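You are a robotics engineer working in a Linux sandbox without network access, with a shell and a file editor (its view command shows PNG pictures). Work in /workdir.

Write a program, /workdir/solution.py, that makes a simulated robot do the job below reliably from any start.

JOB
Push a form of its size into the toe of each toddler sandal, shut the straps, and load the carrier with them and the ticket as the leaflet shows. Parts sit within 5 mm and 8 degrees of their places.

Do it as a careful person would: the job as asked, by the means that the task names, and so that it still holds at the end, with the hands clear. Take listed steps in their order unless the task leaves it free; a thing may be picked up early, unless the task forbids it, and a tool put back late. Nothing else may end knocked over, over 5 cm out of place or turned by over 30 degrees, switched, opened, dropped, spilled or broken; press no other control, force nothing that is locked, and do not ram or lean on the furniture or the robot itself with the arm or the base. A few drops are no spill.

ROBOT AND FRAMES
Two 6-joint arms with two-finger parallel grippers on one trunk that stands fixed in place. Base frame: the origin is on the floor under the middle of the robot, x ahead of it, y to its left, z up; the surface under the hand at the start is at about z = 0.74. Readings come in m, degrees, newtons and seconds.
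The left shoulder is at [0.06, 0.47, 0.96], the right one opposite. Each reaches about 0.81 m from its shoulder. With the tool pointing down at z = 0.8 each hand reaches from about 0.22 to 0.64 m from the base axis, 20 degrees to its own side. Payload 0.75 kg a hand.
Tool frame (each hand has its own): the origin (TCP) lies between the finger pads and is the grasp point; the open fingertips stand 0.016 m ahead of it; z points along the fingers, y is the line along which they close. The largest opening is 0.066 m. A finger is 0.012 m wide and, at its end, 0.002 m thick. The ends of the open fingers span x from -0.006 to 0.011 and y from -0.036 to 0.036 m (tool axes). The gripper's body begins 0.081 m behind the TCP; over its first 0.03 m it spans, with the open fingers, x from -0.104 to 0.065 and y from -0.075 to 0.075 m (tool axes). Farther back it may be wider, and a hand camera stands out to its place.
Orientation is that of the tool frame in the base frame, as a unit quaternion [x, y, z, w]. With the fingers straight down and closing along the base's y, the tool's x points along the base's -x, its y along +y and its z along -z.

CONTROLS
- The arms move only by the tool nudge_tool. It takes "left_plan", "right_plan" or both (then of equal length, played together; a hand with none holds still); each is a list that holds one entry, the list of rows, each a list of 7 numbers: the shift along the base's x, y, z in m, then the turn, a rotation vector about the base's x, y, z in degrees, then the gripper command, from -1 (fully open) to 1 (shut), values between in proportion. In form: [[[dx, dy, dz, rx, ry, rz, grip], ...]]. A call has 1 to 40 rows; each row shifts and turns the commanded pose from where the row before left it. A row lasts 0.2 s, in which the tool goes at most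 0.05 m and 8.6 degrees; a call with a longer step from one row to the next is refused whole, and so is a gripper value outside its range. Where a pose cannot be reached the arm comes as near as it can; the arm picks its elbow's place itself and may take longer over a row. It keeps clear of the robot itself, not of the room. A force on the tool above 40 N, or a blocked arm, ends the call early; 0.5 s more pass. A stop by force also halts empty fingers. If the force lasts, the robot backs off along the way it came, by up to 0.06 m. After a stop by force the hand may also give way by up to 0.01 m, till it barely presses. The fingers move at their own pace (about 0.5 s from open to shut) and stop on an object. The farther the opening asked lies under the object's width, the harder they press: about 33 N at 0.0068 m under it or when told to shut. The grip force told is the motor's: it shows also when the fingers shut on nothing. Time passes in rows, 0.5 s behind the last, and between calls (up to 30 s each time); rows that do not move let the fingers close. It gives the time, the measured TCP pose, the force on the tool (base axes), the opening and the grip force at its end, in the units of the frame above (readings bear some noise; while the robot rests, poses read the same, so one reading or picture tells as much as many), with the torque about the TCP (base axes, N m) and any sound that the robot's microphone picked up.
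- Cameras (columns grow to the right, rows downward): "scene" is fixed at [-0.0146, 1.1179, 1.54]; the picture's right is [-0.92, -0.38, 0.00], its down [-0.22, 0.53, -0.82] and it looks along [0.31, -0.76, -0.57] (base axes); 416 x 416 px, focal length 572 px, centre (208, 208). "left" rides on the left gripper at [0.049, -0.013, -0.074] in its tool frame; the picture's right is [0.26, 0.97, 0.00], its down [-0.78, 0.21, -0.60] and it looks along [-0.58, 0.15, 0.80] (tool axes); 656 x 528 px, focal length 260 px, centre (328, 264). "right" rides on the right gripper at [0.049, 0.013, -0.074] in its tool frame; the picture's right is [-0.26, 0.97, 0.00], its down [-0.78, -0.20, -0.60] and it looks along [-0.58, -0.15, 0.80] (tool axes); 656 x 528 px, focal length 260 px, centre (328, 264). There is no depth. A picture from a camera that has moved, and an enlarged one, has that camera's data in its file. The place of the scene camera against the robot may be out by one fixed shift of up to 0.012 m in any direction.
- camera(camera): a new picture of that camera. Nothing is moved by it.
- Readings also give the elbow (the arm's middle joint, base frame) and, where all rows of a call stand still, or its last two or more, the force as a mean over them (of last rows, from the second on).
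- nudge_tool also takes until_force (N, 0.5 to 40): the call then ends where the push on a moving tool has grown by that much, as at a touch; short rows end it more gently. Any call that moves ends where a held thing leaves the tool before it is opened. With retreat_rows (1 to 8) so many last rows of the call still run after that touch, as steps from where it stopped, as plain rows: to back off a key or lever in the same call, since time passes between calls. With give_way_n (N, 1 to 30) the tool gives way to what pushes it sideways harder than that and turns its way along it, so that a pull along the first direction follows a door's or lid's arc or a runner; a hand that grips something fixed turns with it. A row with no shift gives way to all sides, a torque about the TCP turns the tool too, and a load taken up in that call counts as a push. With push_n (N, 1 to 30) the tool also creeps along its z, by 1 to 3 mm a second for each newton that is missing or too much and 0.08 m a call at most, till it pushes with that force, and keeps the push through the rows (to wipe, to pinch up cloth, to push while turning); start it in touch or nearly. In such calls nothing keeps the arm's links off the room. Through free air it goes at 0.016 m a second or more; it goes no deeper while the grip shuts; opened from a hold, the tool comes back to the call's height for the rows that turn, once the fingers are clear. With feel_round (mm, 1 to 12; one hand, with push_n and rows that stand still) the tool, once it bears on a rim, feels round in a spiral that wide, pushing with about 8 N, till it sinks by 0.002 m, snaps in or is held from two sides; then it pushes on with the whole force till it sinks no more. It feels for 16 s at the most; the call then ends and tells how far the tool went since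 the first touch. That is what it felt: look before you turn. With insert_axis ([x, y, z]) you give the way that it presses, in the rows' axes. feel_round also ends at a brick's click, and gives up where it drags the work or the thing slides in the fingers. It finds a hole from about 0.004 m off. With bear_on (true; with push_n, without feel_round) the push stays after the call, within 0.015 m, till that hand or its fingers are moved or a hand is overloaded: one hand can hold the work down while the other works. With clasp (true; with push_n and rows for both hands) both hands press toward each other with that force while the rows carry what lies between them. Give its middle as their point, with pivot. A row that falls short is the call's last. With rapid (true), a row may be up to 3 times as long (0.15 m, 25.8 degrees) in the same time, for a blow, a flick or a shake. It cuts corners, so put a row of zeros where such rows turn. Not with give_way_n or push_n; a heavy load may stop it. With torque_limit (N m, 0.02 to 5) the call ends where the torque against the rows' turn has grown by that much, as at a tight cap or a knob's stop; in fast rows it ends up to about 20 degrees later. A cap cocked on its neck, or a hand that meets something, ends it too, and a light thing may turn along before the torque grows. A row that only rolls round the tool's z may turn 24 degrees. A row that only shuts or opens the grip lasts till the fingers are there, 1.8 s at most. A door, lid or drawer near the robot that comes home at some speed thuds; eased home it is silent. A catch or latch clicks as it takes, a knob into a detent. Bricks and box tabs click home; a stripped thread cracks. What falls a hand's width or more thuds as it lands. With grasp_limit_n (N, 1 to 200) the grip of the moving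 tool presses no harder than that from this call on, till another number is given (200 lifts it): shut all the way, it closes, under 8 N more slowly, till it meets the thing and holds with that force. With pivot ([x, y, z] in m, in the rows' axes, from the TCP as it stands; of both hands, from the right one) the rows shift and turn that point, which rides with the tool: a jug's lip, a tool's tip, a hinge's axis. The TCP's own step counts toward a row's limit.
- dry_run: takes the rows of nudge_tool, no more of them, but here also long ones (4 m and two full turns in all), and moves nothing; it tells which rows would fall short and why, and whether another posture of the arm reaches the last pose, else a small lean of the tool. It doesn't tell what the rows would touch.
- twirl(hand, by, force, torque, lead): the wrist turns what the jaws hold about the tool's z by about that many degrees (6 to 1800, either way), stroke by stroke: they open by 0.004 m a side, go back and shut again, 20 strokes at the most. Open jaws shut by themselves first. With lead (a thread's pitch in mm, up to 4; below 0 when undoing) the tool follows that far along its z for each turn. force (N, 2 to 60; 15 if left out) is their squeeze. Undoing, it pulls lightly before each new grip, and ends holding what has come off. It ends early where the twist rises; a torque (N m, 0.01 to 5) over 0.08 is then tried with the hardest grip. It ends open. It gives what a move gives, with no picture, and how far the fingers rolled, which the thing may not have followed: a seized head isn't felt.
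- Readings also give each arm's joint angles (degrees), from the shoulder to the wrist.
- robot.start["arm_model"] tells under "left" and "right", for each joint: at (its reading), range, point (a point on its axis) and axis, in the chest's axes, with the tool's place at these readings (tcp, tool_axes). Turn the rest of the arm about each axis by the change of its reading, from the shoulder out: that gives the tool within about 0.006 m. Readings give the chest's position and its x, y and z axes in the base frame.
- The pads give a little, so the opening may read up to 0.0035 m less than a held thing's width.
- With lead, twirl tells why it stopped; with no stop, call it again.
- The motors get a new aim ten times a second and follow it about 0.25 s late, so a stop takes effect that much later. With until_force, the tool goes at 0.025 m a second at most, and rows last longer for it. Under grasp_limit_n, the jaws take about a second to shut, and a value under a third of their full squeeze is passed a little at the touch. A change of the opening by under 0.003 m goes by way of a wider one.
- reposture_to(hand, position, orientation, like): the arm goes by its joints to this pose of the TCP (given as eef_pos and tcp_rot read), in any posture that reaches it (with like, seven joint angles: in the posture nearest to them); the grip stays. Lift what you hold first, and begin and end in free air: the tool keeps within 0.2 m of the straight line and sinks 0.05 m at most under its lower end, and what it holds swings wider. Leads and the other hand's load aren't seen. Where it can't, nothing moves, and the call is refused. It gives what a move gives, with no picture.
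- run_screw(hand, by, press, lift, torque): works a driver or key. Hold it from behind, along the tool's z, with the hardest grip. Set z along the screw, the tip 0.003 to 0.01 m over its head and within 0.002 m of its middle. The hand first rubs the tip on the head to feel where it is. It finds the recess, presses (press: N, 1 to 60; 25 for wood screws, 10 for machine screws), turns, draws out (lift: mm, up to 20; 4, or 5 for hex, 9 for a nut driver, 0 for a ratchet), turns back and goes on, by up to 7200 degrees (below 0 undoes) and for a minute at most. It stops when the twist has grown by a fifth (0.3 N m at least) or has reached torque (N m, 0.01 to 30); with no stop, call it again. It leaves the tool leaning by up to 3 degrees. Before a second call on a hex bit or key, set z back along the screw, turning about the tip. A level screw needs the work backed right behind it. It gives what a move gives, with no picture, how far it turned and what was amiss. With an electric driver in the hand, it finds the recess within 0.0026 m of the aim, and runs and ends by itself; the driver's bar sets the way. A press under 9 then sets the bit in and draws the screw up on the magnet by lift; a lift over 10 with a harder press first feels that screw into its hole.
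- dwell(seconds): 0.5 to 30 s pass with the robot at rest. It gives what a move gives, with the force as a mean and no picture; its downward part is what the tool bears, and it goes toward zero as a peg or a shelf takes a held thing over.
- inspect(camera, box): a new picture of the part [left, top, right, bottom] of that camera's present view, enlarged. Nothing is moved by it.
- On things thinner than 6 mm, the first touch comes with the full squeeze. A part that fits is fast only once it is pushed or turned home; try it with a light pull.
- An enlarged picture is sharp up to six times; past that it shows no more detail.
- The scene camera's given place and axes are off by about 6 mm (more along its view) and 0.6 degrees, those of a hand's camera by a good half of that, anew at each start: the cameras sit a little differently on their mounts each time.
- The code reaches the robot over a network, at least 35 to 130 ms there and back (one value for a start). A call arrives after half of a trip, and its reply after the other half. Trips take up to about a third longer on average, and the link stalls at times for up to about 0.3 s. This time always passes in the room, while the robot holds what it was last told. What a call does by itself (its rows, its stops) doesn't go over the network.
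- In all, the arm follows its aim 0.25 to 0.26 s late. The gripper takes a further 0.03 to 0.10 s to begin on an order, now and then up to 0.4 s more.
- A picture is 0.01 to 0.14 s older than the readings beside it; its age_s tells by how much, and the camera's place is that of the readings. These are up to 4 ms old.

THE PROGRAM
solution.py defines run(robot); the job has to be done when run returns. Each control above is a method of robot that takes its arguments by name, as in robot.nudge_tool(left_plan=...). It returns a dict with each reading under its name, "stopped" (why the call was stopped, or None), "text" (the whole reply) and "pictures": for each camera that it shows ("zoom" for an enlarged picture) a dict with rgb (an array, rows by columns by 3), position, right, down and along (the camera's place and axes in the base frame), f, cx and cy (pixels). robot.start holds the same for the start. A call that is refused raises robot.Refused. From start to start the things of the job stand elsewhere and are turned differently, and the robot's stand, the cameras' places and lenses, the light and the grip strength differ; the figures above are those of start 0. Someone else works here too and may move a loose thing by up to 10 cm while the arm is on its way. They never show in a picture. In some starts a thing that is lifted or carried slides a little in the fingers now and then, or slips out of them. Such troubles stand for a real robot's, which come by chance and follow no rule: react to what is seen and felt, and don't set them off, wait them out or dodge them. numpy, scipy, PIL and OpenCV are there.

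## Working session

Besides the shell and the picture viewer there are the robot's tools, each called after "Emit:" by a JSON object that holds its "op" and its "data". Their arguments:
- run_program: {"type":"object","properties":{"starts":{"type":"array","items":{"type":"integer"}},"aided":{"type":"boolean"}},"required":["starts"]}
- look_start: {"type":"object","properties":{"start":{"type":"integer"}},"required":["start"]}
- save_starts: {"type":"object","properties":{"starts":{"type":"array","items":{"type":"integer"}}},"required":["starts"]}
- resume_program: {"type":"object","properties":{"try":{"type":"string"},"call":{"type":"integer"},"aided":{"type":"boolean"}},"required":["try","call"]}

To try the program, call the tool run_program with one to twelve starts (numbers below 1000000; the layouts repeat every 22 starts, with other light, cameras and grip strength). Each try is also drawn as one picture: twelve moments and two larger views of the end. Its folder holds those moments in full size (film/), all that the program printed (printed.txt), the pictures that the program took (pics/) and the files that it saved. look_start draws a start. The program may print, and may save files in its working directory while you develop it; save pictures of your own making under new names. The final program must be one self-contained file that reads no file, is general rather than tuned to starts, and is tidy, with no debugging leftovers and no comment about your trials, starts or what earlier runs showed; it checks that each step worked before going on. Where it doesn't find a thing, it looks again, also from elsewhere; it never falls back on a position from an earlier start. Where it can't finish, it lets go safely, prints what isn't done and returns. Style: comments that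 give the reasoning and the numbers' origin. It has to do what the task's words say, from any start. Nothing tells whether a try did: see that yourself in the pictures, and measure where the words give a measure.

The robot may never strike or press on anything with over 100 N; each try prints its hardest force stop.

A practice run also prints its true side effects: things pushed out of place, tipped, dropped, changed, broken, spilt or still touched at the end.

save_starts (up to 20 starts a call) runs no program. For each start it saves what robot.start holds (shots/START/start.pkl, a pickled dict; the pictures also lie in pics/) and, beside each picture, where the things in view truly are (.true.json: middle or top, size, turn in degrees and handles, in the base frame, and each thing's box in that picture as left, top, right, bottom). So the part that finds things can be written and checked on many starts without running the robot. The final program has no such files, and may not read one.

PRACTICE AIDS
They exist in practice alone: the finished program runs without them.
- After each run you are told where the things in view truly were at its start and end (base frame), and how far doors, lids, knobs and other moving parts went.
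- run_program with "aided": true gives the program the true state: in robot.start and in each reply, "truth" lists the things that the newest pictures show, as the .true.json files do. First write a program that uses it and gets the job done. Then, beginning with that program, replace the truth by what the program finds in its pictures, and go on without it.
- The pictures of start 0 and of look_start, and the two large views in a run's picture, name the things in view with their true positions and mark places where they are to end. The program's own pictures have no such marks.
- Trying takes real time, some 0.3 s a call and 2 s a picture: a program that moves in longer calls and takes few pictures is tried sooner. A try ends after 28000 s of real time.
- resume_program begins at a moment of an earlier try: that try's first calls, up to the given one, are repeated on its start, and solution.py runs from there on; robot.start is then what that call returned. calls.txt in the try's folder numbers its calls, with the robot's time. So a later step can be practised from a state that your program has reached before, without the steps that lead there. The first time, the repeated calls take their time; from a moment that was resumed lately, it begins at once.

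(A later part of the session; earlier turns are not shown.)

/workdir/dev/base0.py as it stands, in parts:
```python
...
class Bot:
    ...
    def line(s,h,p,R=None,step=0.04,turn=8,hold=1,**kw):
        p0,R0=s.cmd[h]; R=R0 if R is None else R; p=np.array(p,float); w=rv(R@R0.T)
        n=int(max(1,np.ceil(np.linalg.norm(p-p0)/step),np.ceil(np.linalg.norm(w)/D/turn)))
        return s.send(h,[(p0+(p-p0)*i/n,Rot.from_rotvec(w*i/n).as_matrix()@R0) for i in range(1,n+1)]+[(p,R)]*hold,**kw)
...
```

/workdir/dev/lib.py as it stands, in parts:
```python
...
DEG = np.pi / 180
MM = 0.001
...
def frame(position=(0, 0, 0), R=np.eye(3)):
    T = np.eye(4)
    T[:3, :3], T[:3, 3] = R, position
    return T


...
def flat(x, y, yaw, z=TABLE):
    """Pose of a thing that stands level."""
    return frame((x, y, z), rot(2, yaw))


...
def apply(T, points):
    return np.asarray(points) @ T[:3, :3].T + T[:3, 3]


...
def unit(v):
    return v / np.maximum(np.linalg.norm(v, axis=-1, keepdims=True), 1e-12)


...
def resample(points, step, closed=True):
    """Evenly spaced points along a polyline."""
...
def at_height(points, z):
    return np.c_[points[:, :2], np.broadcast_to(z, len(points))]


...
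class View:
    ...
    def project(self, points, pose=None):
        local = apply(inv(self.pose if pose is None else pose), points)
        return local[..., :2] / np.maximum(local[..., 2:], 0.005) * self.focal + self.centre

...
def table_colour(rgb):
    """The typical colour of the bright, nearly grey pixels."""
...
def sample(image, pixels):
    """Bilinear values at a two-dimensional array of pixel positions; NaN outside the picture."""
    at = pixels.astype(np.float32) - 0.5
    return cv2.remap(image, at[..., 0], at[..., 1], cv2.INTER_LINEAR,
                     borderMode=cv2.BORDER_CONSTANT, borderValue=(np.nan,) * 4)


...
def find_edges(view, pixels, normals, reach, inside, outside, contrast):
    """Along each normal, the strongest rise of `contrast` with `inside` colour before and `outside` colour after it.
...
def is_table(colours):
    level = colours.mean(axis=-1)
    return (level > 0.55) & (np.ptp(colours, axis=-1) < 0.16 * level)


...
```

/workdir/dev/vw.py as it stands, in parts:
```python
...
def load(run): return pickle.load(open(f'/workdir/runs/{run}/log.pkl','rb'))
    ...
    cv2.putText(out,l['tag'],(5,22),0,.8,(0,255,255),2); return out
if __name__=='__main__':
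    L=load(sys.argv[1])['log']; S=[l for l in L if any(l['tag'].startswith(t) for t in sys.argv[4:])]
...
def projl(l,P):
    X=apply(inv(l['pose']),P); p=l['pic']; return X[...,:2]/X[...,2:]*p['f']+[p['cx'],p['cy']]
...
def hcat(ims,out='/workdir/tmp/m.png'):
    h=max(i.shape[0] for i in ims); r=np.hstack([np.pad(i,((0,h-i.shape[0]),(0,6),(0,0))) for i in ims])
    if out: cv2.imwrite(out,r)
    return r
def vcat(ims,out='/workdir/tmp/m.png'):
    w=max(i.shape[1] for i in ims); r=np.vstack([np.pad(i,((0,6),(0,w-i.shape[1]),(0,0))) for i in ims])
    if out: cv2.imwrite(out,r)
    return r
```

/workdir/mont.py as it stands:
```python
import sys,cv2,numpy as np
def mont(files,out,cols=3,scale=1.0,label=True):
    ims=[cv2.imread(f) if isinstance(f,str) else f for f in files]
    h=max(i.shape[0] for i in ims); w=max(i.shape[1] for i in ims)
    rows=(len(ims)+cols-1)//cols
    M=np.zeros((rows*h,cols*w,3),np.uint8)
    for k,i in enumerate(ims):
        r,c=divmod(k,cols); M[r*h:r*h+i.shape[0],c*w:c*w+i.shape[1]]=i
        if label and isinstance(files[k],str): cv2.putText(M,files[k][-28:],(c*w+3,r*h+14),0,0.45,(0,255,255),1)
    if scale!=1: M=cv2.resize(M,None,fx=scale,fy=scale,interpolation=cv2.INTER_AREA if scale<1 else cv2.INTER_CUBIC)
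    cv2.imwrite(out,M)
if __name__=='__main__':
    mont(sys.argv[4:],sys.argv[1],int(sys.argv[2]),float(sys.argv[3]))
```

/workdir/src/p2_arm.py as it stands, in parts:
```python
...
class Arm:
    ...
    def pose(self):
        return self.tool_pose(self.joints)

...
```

View /workdir/tmp/m.png

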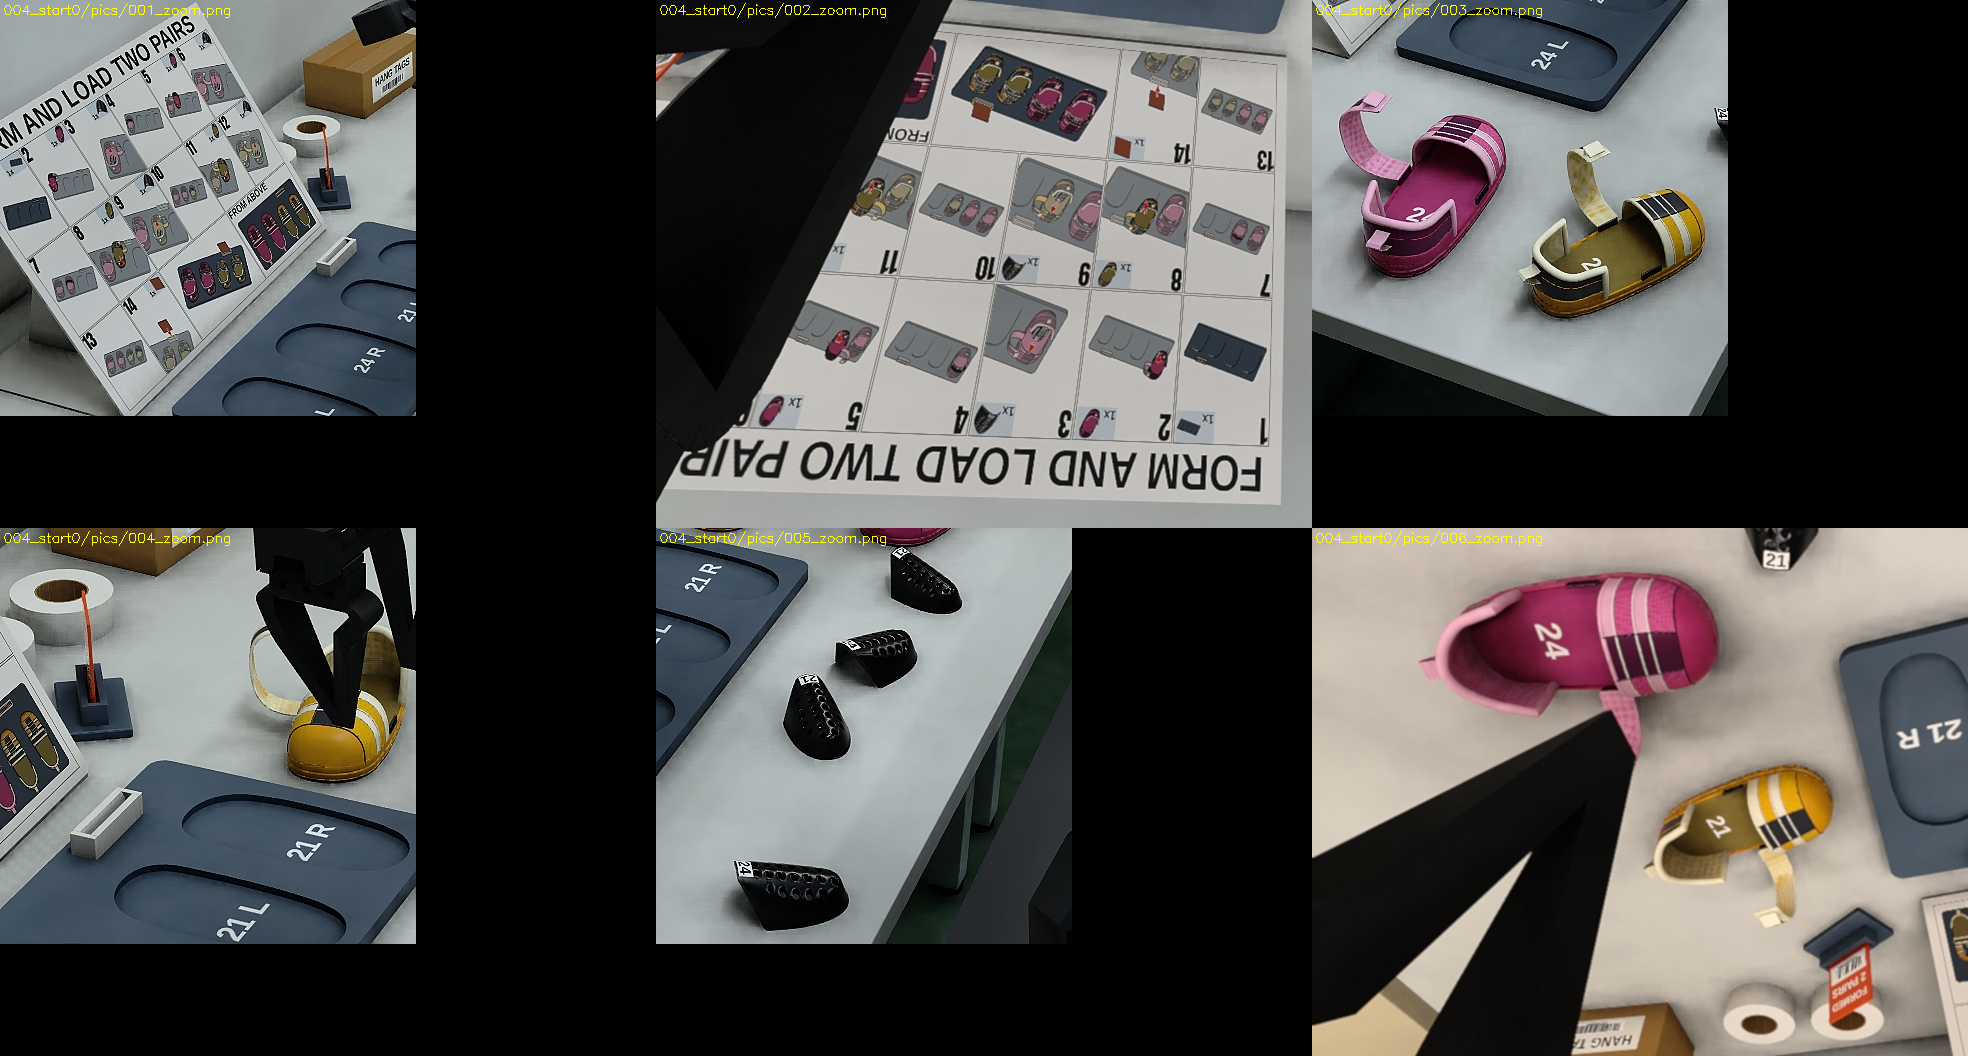

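```bash
cd /workdir && cat > dev/carve.py <<'E'
from vw import *
L=load('011_start8')['log']
def norm(l):
    rgb=l['pic']['rgb'].astype(np.float32); return rgb/table_colour(rgb)
def carve(tag,T,rng,res,maskf):
    ax=[np.arange(a,b,res) for a,b in rng]; G=np.stack(np.meshgrid(*ax,indexing='ij'),-1); P=apply(T,G.reshape(-1,3)*MM)
    out=np.zeros(len(P),np.uint8)
    for l in L:
        if not l['tag'].startswith(tag): continue
        im=cv2.GaussianBlur(norm(l),(0,0),1); bg=maskf(im)
        uv=np.floor(projl(l,P)).astype(int); ok=(uv>=0).all(1)&(uv[:,0]<656)&(uv[:,1]<528)
        out[ok]+=bg[uv[ok,1],uv[ok,0]]
    return (out==0).reshape(G.shape[:3]),ax
def draw(M,ua,va,res,k):
    im=cv2.resize((M.T[::-1]).astype(np.uint8),None,fx=k,fy=k,interpolation=0); im=cv2.applyColorMap(im,cv2.COLORMAP_BONE)
    for a in range(-100,101,10):
        x=int((a-ua[0]+res/2)/res*k); y=im.shape[0]-int((a-va[0]+res/2)/res*k)
        cv2.line(im,(x,0),(x,9999),(0,160,0),1); cv2.line(im,(0,y),(9999,y),(0,160,0),1)
        cv2.putText(im,str(a),(x+1,12),0,.4,(0,0,255),1); cv2.putText(im,str(a),(1,y-1),0,.4,(0,0,255),1)
    return im
if __name__=='__main__':
    T=flat(.36,-.358,-12.5*DEG)@frame((.007,0,0))
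    V,ax=carve('pinkL',T,[(-105,90),(-100,50),(0,105)],1,lambda im:((im[...,0]-im[...,1])/(im.mean(-1)+.1)<.1)&(im.mean(-1)>.3))
    z=ax[2]; x=ax[0]
    a=draw((V*z).max(2)*2.4+V.any(2)*20,ax[0],ax[1],1,4)
    b=draw(V[:,100-30:100+45].sum(1)*3+V[:,70:145].any(1)*30,ax[0],ax[2],1,4)
    c=draw(V[105+6]*200,ax[1],ax[2],1,4); d=draw(V[105+24]*100+V[105+50]*100,ax[1],ax[2],1,4); e=draw(V[105-42]*100+V[105-70]*100,ax[1],ax[2],1,4)
    f=draw(V[:,:,2]*80+V[:,:,8]*80+V[:,:,30]*80,ax[0],ax[1],1,4)
    vcat([hcat([a,f],None),hcat([b,c],None),hcat([d,e],None)])
E
cd dev && python3 carve.py
```

```text
(no output)
```

View /workdir/tmp/m.png

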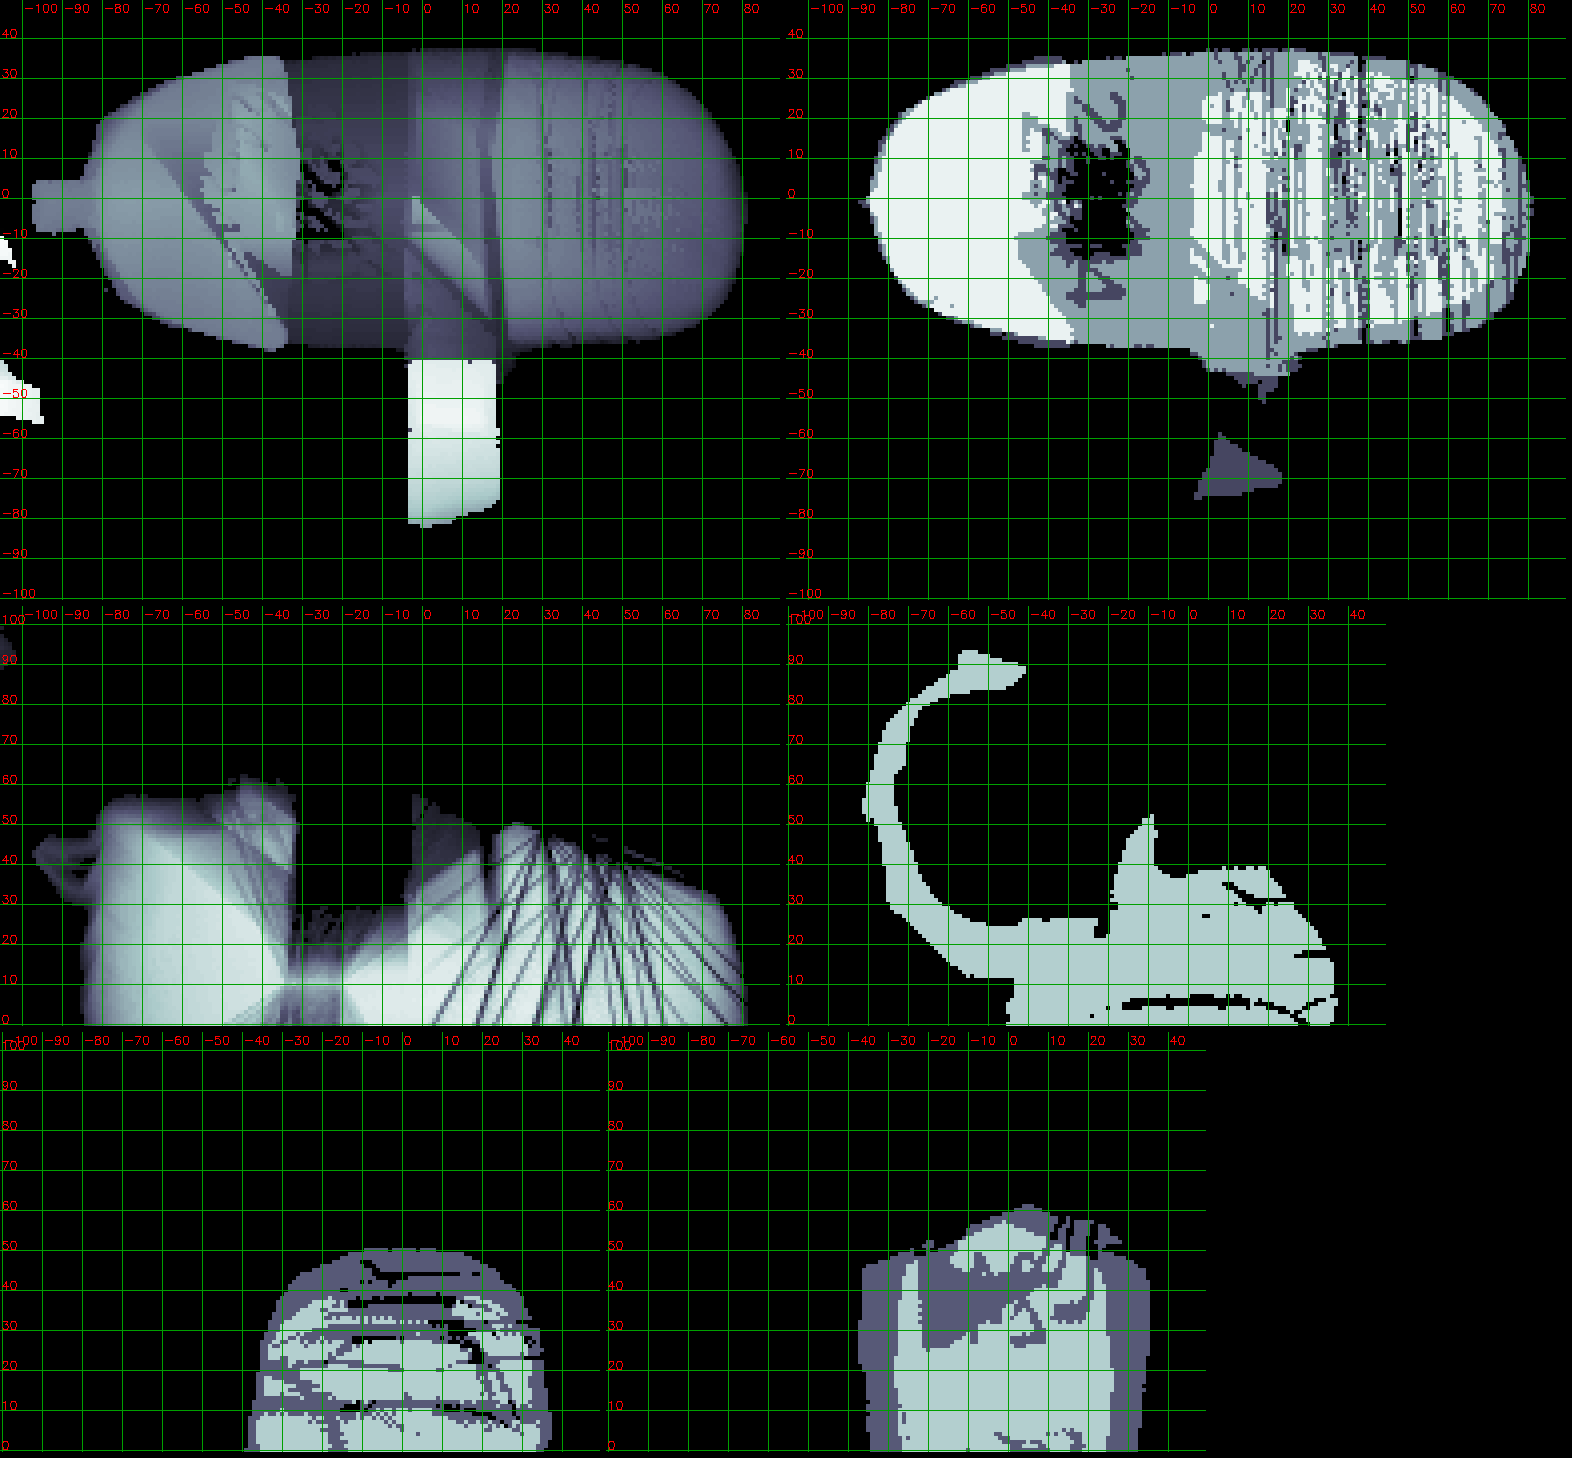

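```bash
cd /workdir/dev && cat > t1.py <<'E'
from vw import *
L=load('011_start8')['log']
for arm in ('left','right'):
    for l in L:
        if l['arm']==arm and l['tag'].startswith(('cal','pocket','holder','small','large 2','yellow')):
            c=table_colour(l['pic']['rgb'].astype(np.float32)); print(arm,l['tag'],c.round(),(c/c.mean()).round(3), np.percentile(l['pic']['rgb'].mean(-1),[1,50,99]).round(), round(l['pic']['rgb'].mean()))
E
python3 t1.py; python3 - <<'E'
import json
print(json.load(open('/workdir/start0/pics/000_left.json')))
E
```

```text
left cal [220. 214. 214.] [1.019 0.991 0.991] [  3. 112. 233.] 120
left cal [210. 204. 203.] [1.021 0.992 0.987] [  4. 115. 225.] 118
left cal [213. 205. 205.] [1.026 0.987 0.987] [  4. 112. 218.] 114
left cal [208. 201. 201.] [1.023 0.989 0.989] [  5. 109. 216.] 104
left cal [207. 201. 201.] [1.02 0.99 0.99] [  3. 102. 215.] 107
left cal [203. 197. 197.] [1.02 0.99 0.99] [  3. 111. 214.] 113
left yellowR -84 89 [181. 176. 176.] [1.019 0.991 0.991] [ 15. 176. 202.] 153
left yellowR -84.0 55 [182. 178. 178.] [1.015 0.993 0.993] [  3. 168. 203.] 133
left yellowR 6.0 55 [182. 177. 177.] [1.019 0.991 0.991] [  9. 167. 193.] 133
left yellowR 96.0 55 [197. 192. 192.] [1.017 0.991 0.991] [ 11. 180. 214.] 149
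left yellowR 186.0 55 [193. 188. 186.] [1.021 0.995 0.984] [  9. 158. 208.] 136
left yellowR -84.0 25 [194. 189. 189.] [1.017 0.991 0.991] [ 11. 102. 208.] 111
left yellowR 96.0 25 [192. 186. 186.] [1.021 0.989 0.989] [  5. 173. 199.] 135
left large 21.0 55 [204. 199. 199.] [1.017 0.992 0.992] [  1. 184. 210.] 138
left large 201.0 55 [178. 174. 174.] [1.015 0.992 0.992] [  1. 168. 187.] 130
left large 21.0 27 [189. 184. 185.] [1.016 0.989 0.995] [  1.  17. 192.] 87
left large 201.0 27 [187. 182. 182.] [1.018 0.991 0.991] [  5.  34. 188.] 82
left large 246.0 27 [213. 207. 208.] [1.018 0.989 0.994] [  0. 204. 217.] 156
right cal [194. 194. 197.] [0.995 0.995 1.01 ] [  2. 130. 216.] 118
right cal [209. 211. 215.] [0.987 0.997 1.016] [  4. 123. 232.] 124
right cal [210. 212. 215.] [0.989 0.998 1.013] [  3. 109. 229.] 109
right cal [188. 190. 194.] [0.986 0.997 1.017] [  3.  98. 201.] 95
right cal [203. 205. 208.] [0.989 0.998 1.013] [  3. 112. 218.] 117
right cal [210. 212. 216.] [0.987 0.997 1.016] [  4. 128. 235.] 125
right small 111 89 [166. 168. 172.] [0.984 0.996 1.02 ] [  3. 154. 191.] 132
right small 111.0 55 [161. 162. 165.] [0.99  0.996 1.014] [  0. 150. 194.] 121
right small 201.0 55 [195. 198. 201.] [0.985 1.    1.015] [  1. 187. 211.] 142
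right small 291.0 55 [187. 189. 194.] [0.984 0.995 1.021] [  1. 187. 201.] 149
right small 381.0 55 [188. 190. 195.] [0.984 0.995 1.021] [  1. 188. 204.] 143
right small 111.0 27 [172. 174. 178.] [0.985 0.996 1.019] [  0. 165. 181.] 121
right small 156.0 27 [183. 185. 188.] [0.987 0.998 1.014] [  0. 183. 191.] 138
right small 291.0 27 [184. 187. 191.] [0.982 0.998 1.02 ] [  2. 184. 195.] 146
right holder 180 30 [183. 184. 187.] [0.991 0.996 1.013] [ 20.  94. 204.] 112
right holder 180 80 [170. 172. 175.] [0.986 0.998 1.015] [ 12. 103. 200.] 119
right holder 270 35 [173. 176. 179.] [0.983 1.    1.017] [ 10.  98. 200.] 122
right holder 230 55 [197. 200. 203.] [0.985 1.    1.015] [ 27. 111. 223.] 140
right pocket 180 80 [176. 178. 181.] [0.987 0.998 1.015] [  6.  97. 206.] 105
right pocket 270 35 [171. 173. 177.] [0.985 0.996 1.019] [  6.  95. 188.] 115
{'position': [0.3218, 0.1818, 1.1028], 'right': [-0.2553, 0.9668, 0.0109], 'down': [0.7819, 0.1998, 0.5906], 'along': [0.5689, 0.1593, -0.8069], 'f': 260.0, 'cx': 328.0, 'cy': 264.0, 'age_s': 0.036}
```

```bash
cd /workdir && python3 dev/vw.py 011_start8 4 0.7 cal
```

```text
12
```

View /workdir/tmp/m.png

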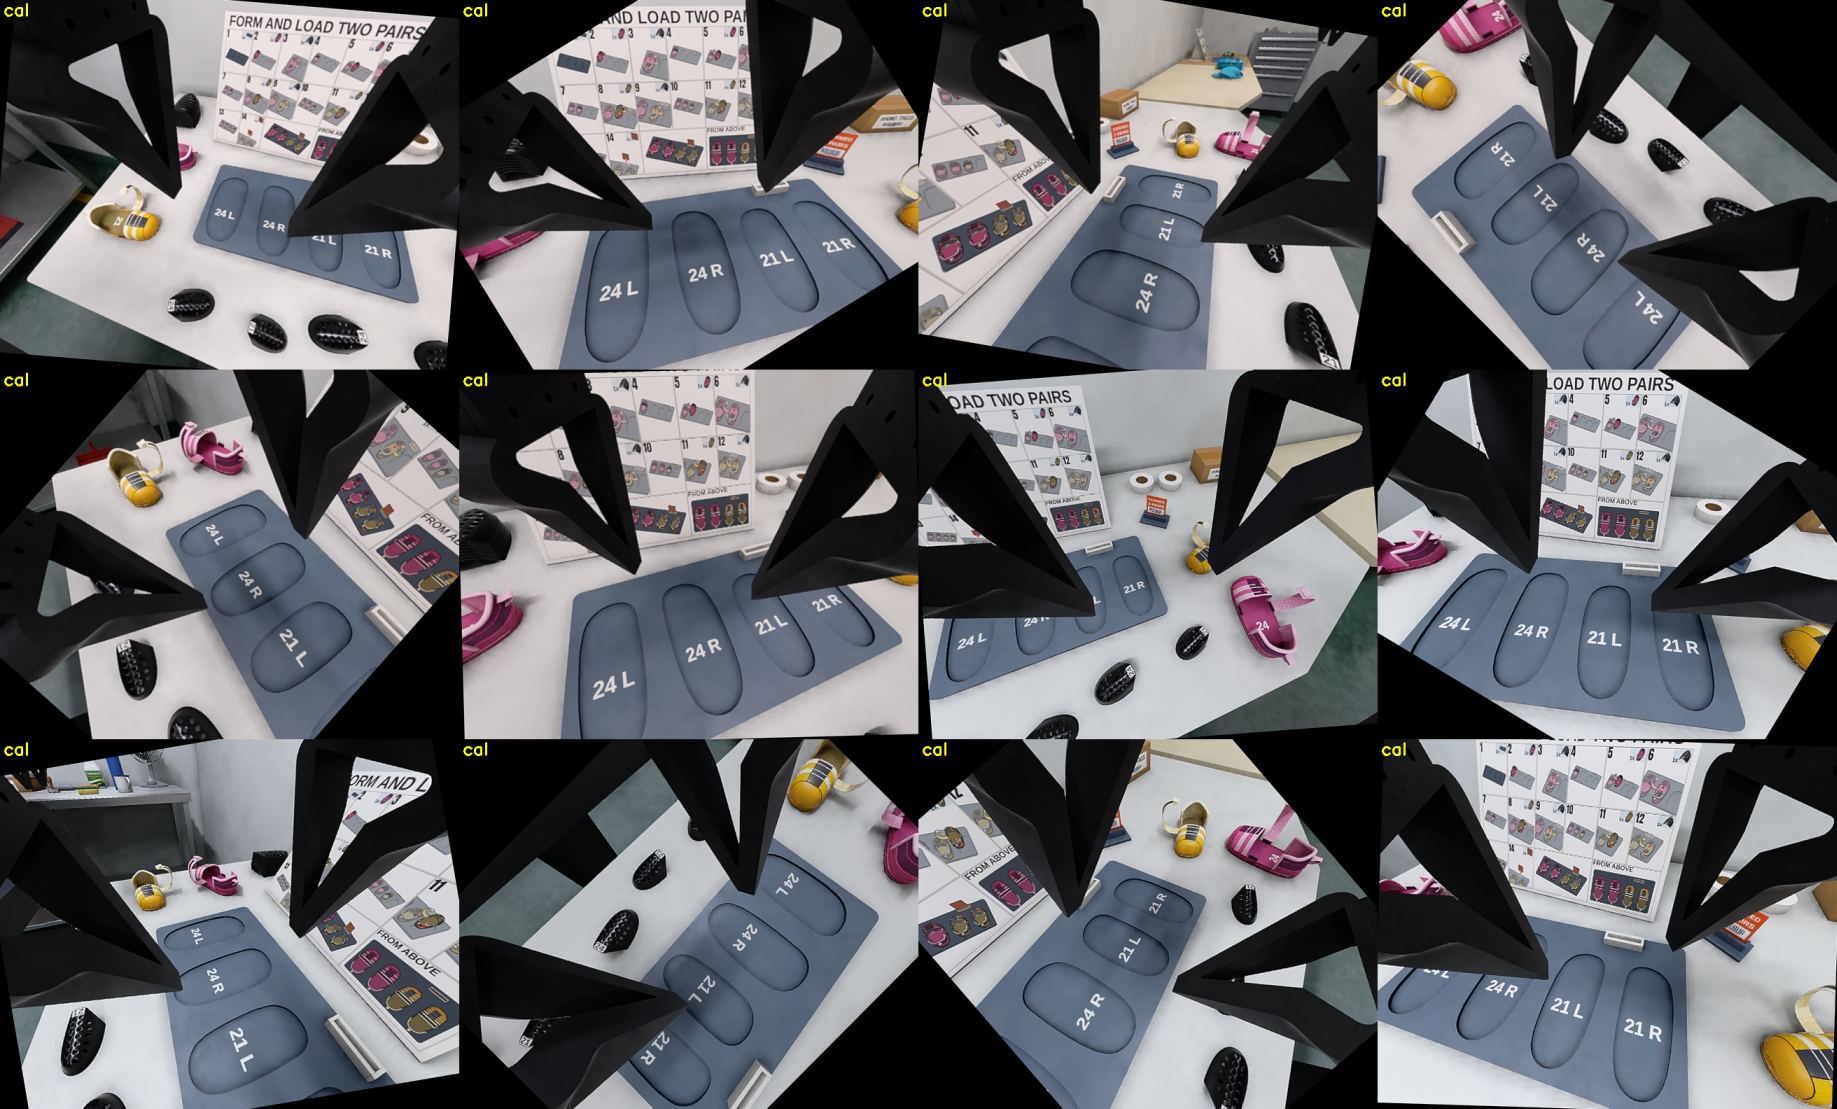

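```bash
cd /workdir/dev && cat > fitshape.py <<'E'
from vw import *
L=load('011_start8')['log']
class V(View):
    def __init__(s,l,white):
        p=l['pic']; s.focal=p['f']; s.centre=np.array([p['cx'],p['cy']]); s.image=p['rgb'].astype(np.float32)/np.float32(white); s.pose=l['pose'].copy(); s.l=l; s.size=np.array([656,528])
W={'left':np.array([1.019,.991,.991])*195,'right':np.array([.986,.997,1.017])*195}
def rounded(t,p,q=None):
    c=np.c_[np.cos(t),np.sin(t)]; return np.sign(c)*np.abs(c)**(2/np.array([p,q or p]))
def dome(rim,hs,base,p,q):
    arch=rounded(np.linspace(0,np.pi,17),p,q)
    return np.array([(x,w*c,base+h*s) for (x,w),h in zip(rim,hs) for c,s in arch])
def mirror(P): return np.vstack([P,P*(1,-1,1)])
def sandal(a,b,p,q,k,zs,zb,xh,zh,sh,flare,xt,ht,st,r,pa,qa,inset):
    def rim(t0,t1,n):
        P=rounded(np.linspace(t0,t1,n),p,q); x=a*P[:,0]; return np.c_[x,(b+k*x)*P[:,1]]
    ang=lambda x:np.arccos(np.sign(x)*abs(x/a)**(p/2))
    S=rim(0,np.pi,41); sole=mirror(np.vstack([at_height(S,zb),at_height(S,zs)]))
    H=rim(ang(xh),np.pi,15); heel=mirror(np.vstack([at_height(H,zs),at_height(H*(1,flare),zh+sh*(xh-H[:,0]))]))
    T=rim(0,ang(xt),17)*(1-inset/a,1-inset/b); toe=dome(T,(ht-zs-st*(T[:,0]-xt))*(T[:,1]/T[-1,1]+1e-9)**r,zs,pa,qa)
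    return [sole*MM,heel*MM,toe*MM]
def form(a,b,p,q,xc,h0,st,r,pa,qa,xb,xr):
    P=rounded(np.linspace(0,np.pi/2,12),p,q); rim=np.r_[np.c_[xc+(a-xc)*P[:,0],b*P[:,1]],[[xb,b]]]
    D=dome(rim,(h0-st*(rim[:,0]-xr))*(rim[:,1]/b+1e-9)**r,0,pa,qa); D[-17:,2]*=h0/D[-17:,2].max(); D[-17:,0]=xb+(xr-xb)*D[-17:,2]/h0
    return [D*MM]
def outline(view,parts,T,step):
    px=[view.project(apply(T,P)) for P in parts]; H=[p[cv2.convexHull(p.astype(np.float32),returnPoints=False)[:,0]] for p in px]
    out=[]
    for k,h in enumerate(H):
        ring=resample(h,step); t=unit(np.roll(ring,-1,0)-np.roll(ring,1,0)); n=t[:,::-1]*(1,-1)
        for r,nn in zip(ring,n):
            if all(cv2.pointPolygonTest(o.astype(np.float32),tuple(r+4*nn),False)<0 for o in H): out.append((*r,*nn,k))
    return np.array(out)
def pinkness(c): return (c[...,0]-c[...,1])/(c.mean(-1)+.1)
def yellowness(c): return (c[...,0]-c[...,2])/(c.mean(-1)+.1)
def edges(v,O,reach,ins,con):
    off,ok=find_edges(v,O[:,:2],O[:,2:4],reach,ins,lambda c:is_table(c)|((np.ptp(c,axis=-1)<.16*c.mean(-1))&(c.mean(-1)>.35)),con)
    return (O[:,:2]+off[:,None]*O[:,2:4])[ok],O[ok,2:4],O[ok,4].astype(int)
def fit(model,x0,groups,reaches=(14,8,5,4),fixed=()):
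    # groups: (views, pose xyyaw, scale, inside, contrast)
    n=len(x0); x=np.r_[x0,np.ravel([[g[1][0]*1e3,g[1][1]*1e3,g[1][2],g[2]*100] for g in groups])]; xs=x.copy()
    sig=np.r_[np.abs(x0)*.3+.1,np.tile([9,9,9,3],len(groups))]; sig[n+3]=1e-4
    for i in fixed: sig[i]=1e-4
    def things(x):
        M=model(*x[:n]); return [([P*p[3]/100 for P in M],flat(p[0]*MM,p[1]*MM,p[2]*DEG)) for p in x[n:].reshape(-1,4)]
    for reach in reaches:
        E=[[edges(v,outline(v,M,T,8),reach,g[3],g[4]) for v in g[0]] for g,(M,T) in zip(groups,things(x))]
        def res(x):
            r=[]
            for g,(M,T),Eg in zip(groups,things(x),E):
                for v,(e,nn,k) in zip(g[0],Eg):
                    s=np.linalg.norm(v.pose[:3,3]-T[:3,3])/v.focal*1e3
                    for j,P in enumerate(M):
                        m=k==j; r.append(s*((nn[m]@v.project(apply(T,P)).T).max(1)-(nn[m]*e[m]).sum(1)))
            return np.r_[np.concatenate(r),(x-xs)/sig*.5]
        f=least_squares(res,x,loss='soft_l1',f_scale=.5,x_scale=sig,max_nfev=15); x=f.x
        print(reach,len(f.fun),np.percentile(np.abs(f.fun),[50,80,95]).round(2))
    print(x[:n].round(3).tolist()); print(x[n:].reshape(-1,4))
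    ims=[]
    for g,(M,T),Eg in zip(groups,things(x),E):
        for v,(e,nn,k) in zip(g[0],Eg):
            im=v.l['pic']['rgb'][...,::-1].copy()
            for P in M: cv2.polylines(im,[(cv2.convexHull(v.project(apply(T,P)).astype(np.float32))*16-8).astype(np.int32)],True,(0,255,0),1,cv2.LINE_AA,4)
            for p in e: cv2.circle(im,tuple(p.astype(int)),2,(255,0,0),-1)
            ims.append(im)
    return x,ims
def views(tag): return [V(l,W[l['arm']]) for l in L if l['tag'].startswith(tag)]
if __name__=='__main__':
  if sys.argv[1]=='s':
    c=flat(.36,-.358,-12.5*DEG)@frame((.005,0,0))
    g=[(views('pinkL'),(c[0,3],c[1,3],-12.5),1,lambda c:pinkness(c)>.1,pinkness),(views('yellowR'),(.408,.389,-84),.893,lambda c:yellowness(c)>.1,yellowness)]
    x,ims=fit(sandal,np.array([82,36.5,3.2,2.5,.03,12,1.5,-32,47,.15,1.02,22,51,.35,.5,2.8,2.8,1]),g)
    mont(ims,'../tmp/m.png',5,.6)
  else:
    dk=lambda c:c.mean(-1)<.35; con=lambda c:c.mean(-1)
    g=[(views('large'),(.312,.182,-69),1,dk,con),(views('small'),(.359,-.205,111),.893,dk,con)]
    x,ims=fit(form,np.array([37.5,26,2.2,2.2,-5,35,.2,.5,2.4,1.2,-22.5,-37.5]),g,(30,20,12,8,5))
    mont(ims,'../tmp/m.png',6,.5)
E
sed -i 's/lambda c:pinkness(c)>.1,pinkness)/lambda c:pinkness(c)>.1,lambda c:-pinkness(c))/; s/lambda c:yellowness(c)>.1,yellowness)/lambda c:yellowness(c)>.1,lambda c:-yellowness(c))/' fitshape.py; time python3 fitshape.py s
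```

```text
14 1941 [1.   2.27 4.6 ]
8 1887 [0.83 1.86 3.31]
5 1749 [0.68 1.43 2.32]
4 1623 [0.58 1.15 1.8 ]
[81.625, 36.211, 3.615, 2.169, 0.034, 10.905, 0.698, -32.455, 45.458, -0.001, 1.03, 24.781, 48.456, 0.135, 0.648, 3.785, 1.792, 0.566]
[[ 364.1902 -359.6377  -12.0927  100.    ]
 [ 406.6654  390.9186  -83.8843   89.7082]]
real	0m3.532s
user	0m5.965s
sys	0m0.164s
```

View /workdir/tmp/m.png

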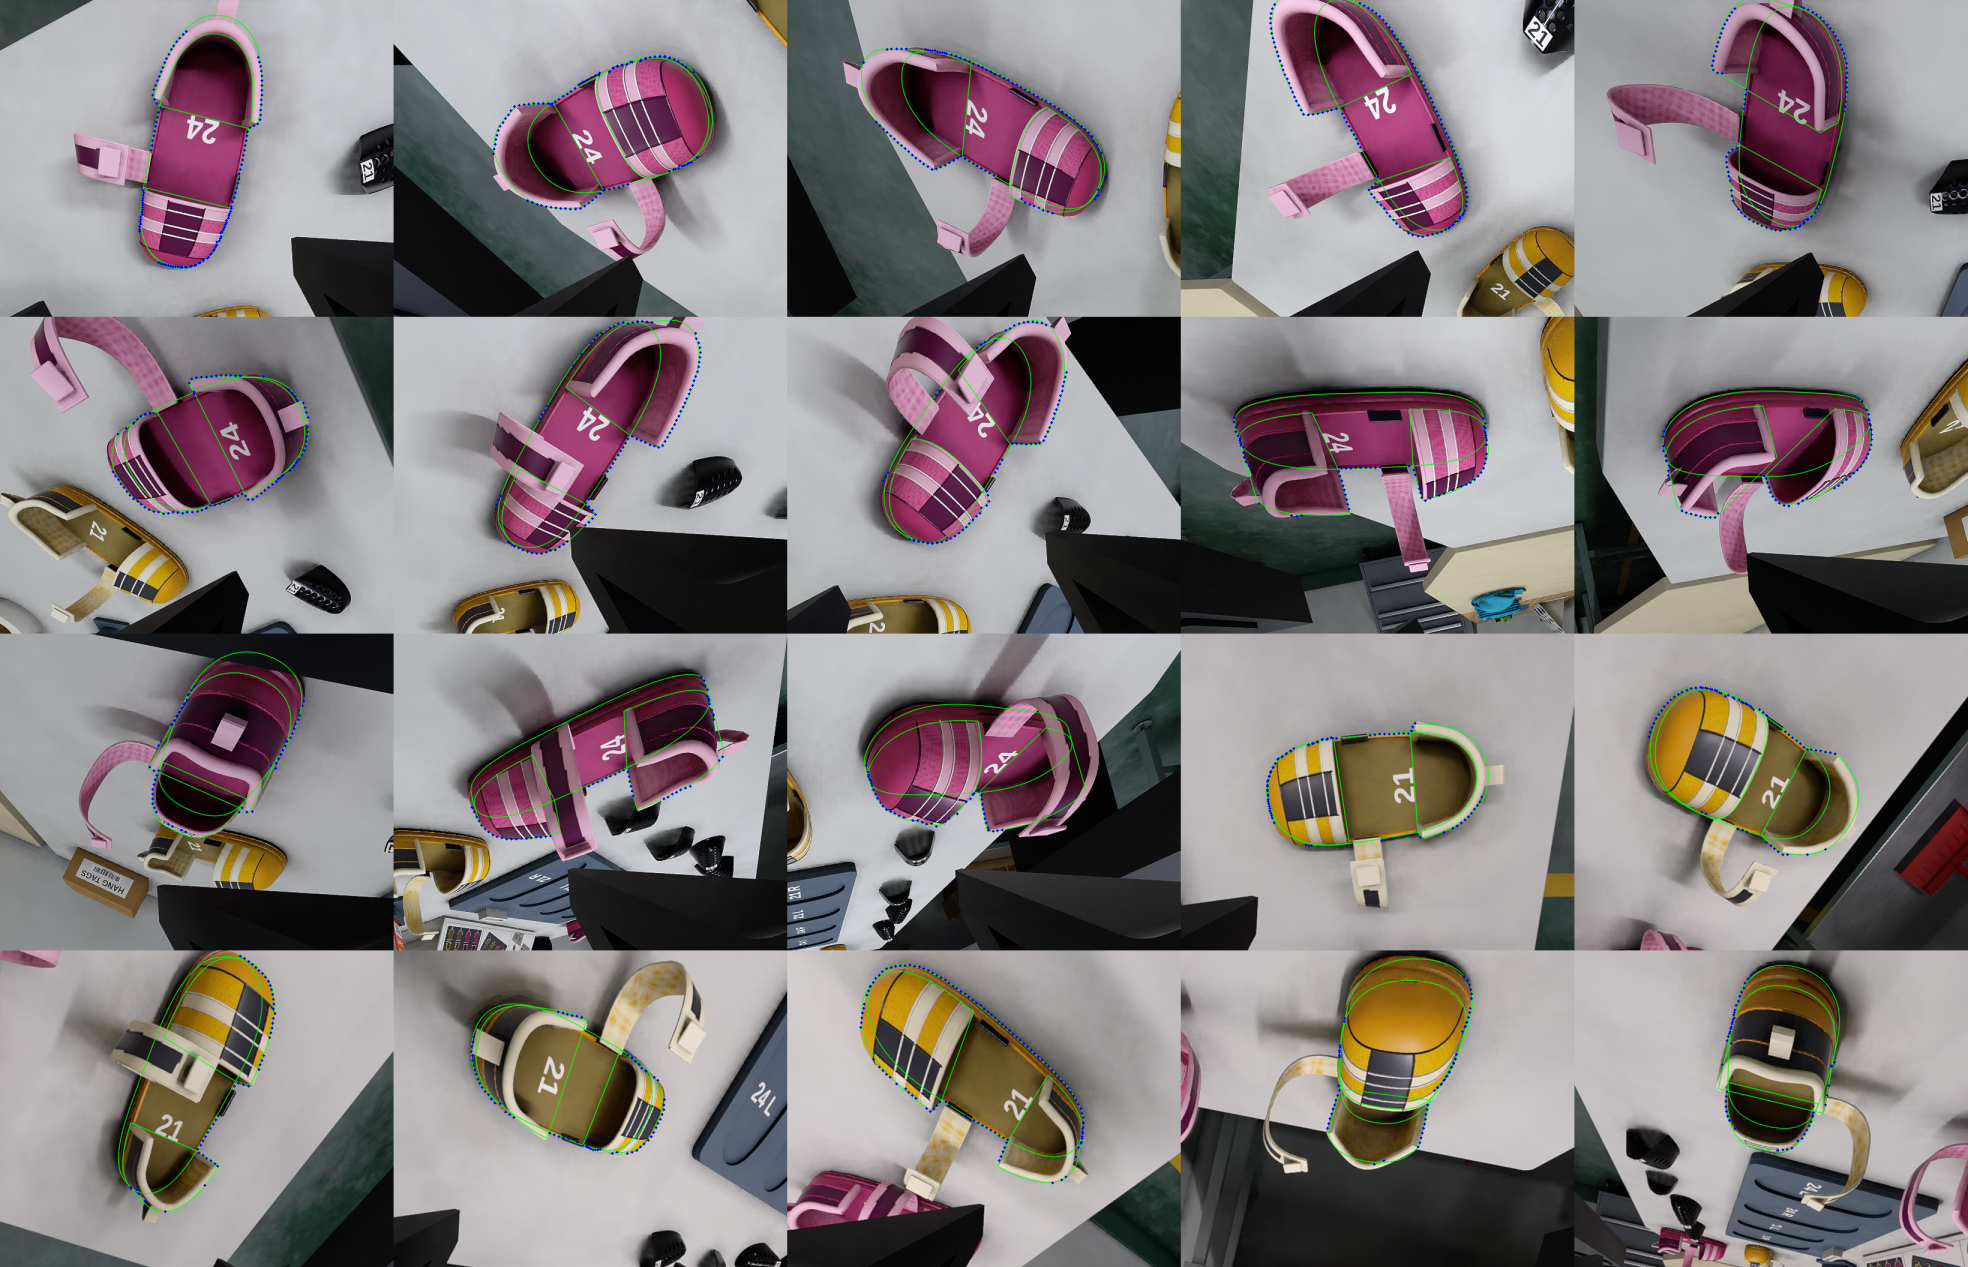

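```bash
cd /workdir/dev && cat > fitshape2.py <<'E'
from fitshape import *
from scipy.interpolate import CubicSpline
BALL=unit(np.array([p for p in itertools.product((-1,0,1),repeat=3) if any(p)],float))
def curve(rows,n):
    rows=np.array(rows,float); return CubicSpline(np.linspace(0,1,len(rows)),rows)(np.linspace(0,1,n))
def sandal(*v,hand=1):
    v=np.array(v); a,b,pt,qt,ph,qh,k,zs,zb,bend,rad,pa,qa,inset,xt=v[:15]; C=v[15:26]; HT=v[26:31]
    t=np.linspace(0,np.pi,41); P=np.r_[rounded(t[:20],pt,qt),rounded(t[20:],ph,qh)]; x=a*P[:,0]; S=np.c_[x,(b+k*x)*P[:,1]]
    sole=mirror(np.vstack([at_height(S,zb),at_height(S,zs)]))
    half=np.r_[C[:9],C[9],0,C[10]].reshape(4,3); col=curve(np.r_[half,half[-2::-1]*(1,-1,1)],19)
    foot=np.c_[col[:,:2],np.full(19,zs+3)]
    heel=[(np.r_[col[i:i+7],foot[i:i+7]][:,None]+rad*BALL).reshape(-1,3) for i in (0,6,12)]
    ang=np.arccos(abs(xt/(a-inset))**(pt/2)); P=rounded(np.linspace(0,ang,17),pt,qt); x=(a-inset)*P[:,0]; T=np.c_[x,(b-inset+k*x)*P[:,1]]
    toe=dome(T,curve(HT,17)-zs,zs,pa,qa)
    out=[sole,toe,*heel]
    return [(Q+np.c_[0*Q[:,0],hand*bend*(Q[:,0]/80)**2,0*Q[:,0]])*MM for Q in out]
def edges2(v,O,reach,ins):
    px,nm=O[:,:2],O[:,2:4]; steps=np.arange(-reach-4,reach+4.1,.5); c=sample(v.image,px[:,None]+steps[:,None]*nm[:,None])
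    d=c[:,10:-6]-c[:,6:-10]; rise=np.sqrt((d**2).sum(-1)+4*((d-d.mean(-1,keepdims=True))**2).sum(-1))
    o=c[:,16:]; ok=ins(c[:,:-16])&(np.ptp(o,axis=-1)<.1*o.mean(-1))&(o.mean(-1)>.4)
    sc=np.nan_to_num(rise*ok); b=np.clip(sc.argmax(1),1,sc.shape[1]-2); i=np.arange(len(b)); r0,r1,r2=rise[i,b-1],rise[i,b],rise[i,b+1]
    off=steps[8:-8][b]+.25*np.clip((r0-r2)/np.minimum(r0-2*r1+r2,-1e-6),-2,2); f=(sc.max(1)>.07)&(r1>=r0)&(r1>=r2)&np.isfinite(off)
    return (px+off[:,None]*nm)[f],nm[f],O[f,4].astype(int)
def fit2(model,x0,sig0,groups,reaches,dscale=.7):
    n=len(x0); nv=sum(len(g[0]) for g in groups); m=n+4*len(groups)
    x=np.r_[x0,np.ravel([[*g[1],g[2]*100] for g in groups]),np.zeros(2*nv)]; xs=x.copy()
    sig=np.r_[sig0,np.tile([9,9,9,3],len(groups)),np.full(2*nv,dscale/4)]; sig[n+3]=1e-4
    def things(x):
        return [([P*p[3]/100 for P in model(*x[:n],hand=g[4])],flat(p[0]*MM,p[1]*MM,p[2]*DEG)) for g,p in zip(groups,x[n:m].reshape(-1,4))]
    allv=[v for g in groups for v in g[0]]
    for v in allv: v.c0=v.centre.copy()
    def setv(x):
        for v,d in zip(allv,x[m:].reshape(-1,2)): v.centre=v.c0+d*v.focal/260
    for reach in reaches:
        setv(x); E=[[edges2(v,outline(v,M,T,8),reach,g[3]) for v in g[0]] for g,(M,T) in zip(groups,things(x))]
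        def res(x):
            r=[]; setv(x)
            for g,(M,T),Eg in zip(groups,things(x),E):
                M=[apply(T,P) for P in M]
                for v,(e,nn,k) in zip(g[0],Eg):
                    s=np.linalg.norm(v.pose[:3,3]-T[:3,3])/v.focal*1e3
                    for j,P in enumerate(M):
                        mm=k==j; r.append(s*((nn[mm]@v.project(P).T).max(1)-(nn[mm]*e[mm]).sum(1)))
            return np.r_[np.concatenate(r),(x-xs)/sig*.3]
        f=least_squares(res,x,loss='soft_l1',f_scale=.4,x_scale=sig,max_nfev=12); x=f.x
        print(reach,len(f.fun),np.percentile(np.abs(f.fun),[50,80,95]).round(2))
    print(x[:n].round(3).tolist()); print(x[n:m].reshape(-1,4)); print(x[m:].reshape(-1,2).T.round(1)); setv(x)
    ims=[]
    for g,(M,T),Eg in zip(groups,things(x),E):
        for v,(e,nn,k) in zip(g[0],Eg):
            im=v.l['pic']['rgb'][...,::-1].copy()
            for P in M: cv2.polylines(im,[(cv2.convexHull(v.project(apply(T,P)).astype(np.float32))*16-8).astype(np.int32)],True,(0,255,0),1,cv2.LINE_AA,4)
            for p in e: cv2.circle(im,tuple(p.astype(int)),2,(255,0,0),-1)
            ims.append(im)
    return x,ims
if __name__=='__main__':
  if sys.argv[1]=='s':
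    g=[(views('pinkL'),(364.2,-359.6,-12.1),1,lambda c:pinkness(c)>.07,1),(views('yellowR'),(406.7,390.9,-83.9),.893,lambda c:yellowness(c)>.07,-1)]
    x0=np.array([81.5,36.2,3.6,2.2,3.2,2.2,.034,11.5,1,0,3.5,3.5,2,.6,24, -36,31,44,-55,28.5,44,-72,19,49,-79,53, 13,27,35,42,51])
    sg=np.array([3,3,1,1,1,1,.03,2,1,2,1,1,1,1,3]+[4]*16)
    x,ims=fit2(sandal,x0,sg,g,(14,12,8,8,6,6))
    mont(ims,'../tmp/m.png',5,.6)
  else:
    dk=lambda c:c.mean(-1)<.4
    g=[(views('large'),(312,182,-69),1,dk,1),(views('small'),(359,-205,111),.893,dk,1)]
    x0=np.array([37.5,26,2.2,2.2,-5,35,.2,.5,2.4,1.2,-22.5,-37.5]); sg=np.abs(x0)*.3+.1; sg[0]=1e-3
    x,ims=fit2(lambda *v,hand:form(*v),x0,sg,g,(30,20,12,8,6,6))
    mont(ims,'../tmp/m.png',6,.5)
E
export OMP_NUM_THREADS=1; time python3 fitshape2.py s; cp ../tmp/m.png ../tmp/m1.png; time python3 fitshape2.py f
```

```text
14 2219 [0.65 1.58 3.56]
12 2275 [0.6  1.51 3.22]
8 2245 [0.56 1.35 2.93]
8 2245 [0.54 1.31 2.96]
6 2169 [0.52 1.21 2.24]
6 2172 [0.53 1.21 2.2 ]
[82.324, 35.815, 3.155, 2.368, 4.926, 2.036, 0.06, 12.083, -1.021, -1.81, 3.317, 5.047, 1.423, 0.192, 24.688, -35.755, 32.826, 44.275, -58.74, 26.981, 42.856, -70.543, 17.589, 45.608, -76.889, 50.318, -10.166, 24.177, 35.944, 40.429, 48.582]
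[[ 365.1166 -359.3177  -12.5716  100.    ]
 [ 406.6166  390.3637  -83.1964   89.3626]]
[[-0.3  0.5  0.  -0.2 -0.  -0.1  0.3  0.7 -0.6 -0.3  0.7 -0.   1.  -0.2 -0.1  0.4  0.2  0.2 -0.8 -0.3]
 [-0.   0.1  0.5  0.  -0.1  0.4 -0.3 -1.  -0.5 -0.3 -0.7  0.2 -0.6 -0.1  0.3  1.   1.5 -0.1 -0.  -0.8]]
30 1942 [0.81 2.02 3.87]
20 1855 [0.33 0.96 2.67]
12 1826 [0.2  0.7  1.93]
8 1753 [0.18 0.59 1.37]
6 1696 [0.16 0.52 1.06]
6 1693 [0.17 0.54 1.02]
[37.5, 25.236, 2.105, 2.221, -4.453, 34.881, 0.177, 0.511, 4.838, 0.198, -20.559, -35.284]
[[ 310.3165  182.3842  -69.2277  100.    ]
 [ 357.6601 -204.167   111.0222   90.014 ]]
[[ 0.9  2.3 -0.2  0.  -2.2 -3.1 -2.4  1.1  0.  -0.1  1.2 -1.4 -0.3 -0.  -1.4 -0.9  1.5]
 [ 0.3 -0.2 -2.  -1.  -0.1 -0.4 -1.3 -3.3 -4.3 -0.2 -0.5 -1.7 -2.1 -2.  -4.  -3.5 -1.5]]
real	0m23.279s
user	0m22.952s
sys	0m0.147s
/workdir/dev/fitshape.py:8: RuntimeWarning: divide by zero encountered in power
  c=np.c_[np.cos(t),np.sin(t)]; return np.sign(c)*np.abs(c)**(2/np.array([p,q or p]))
/workdir/dev/fitshape.py:8: RuntimeWarning: invalid value encountered in multiply
  c=np.c_[np.cos(t),np.sin(t)]; return np.sign(c)*np.abs(c)**(2/np.array([p,q or p]))

real	0m4.374s
user	0m4.233s
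sys	0m0.111s
```

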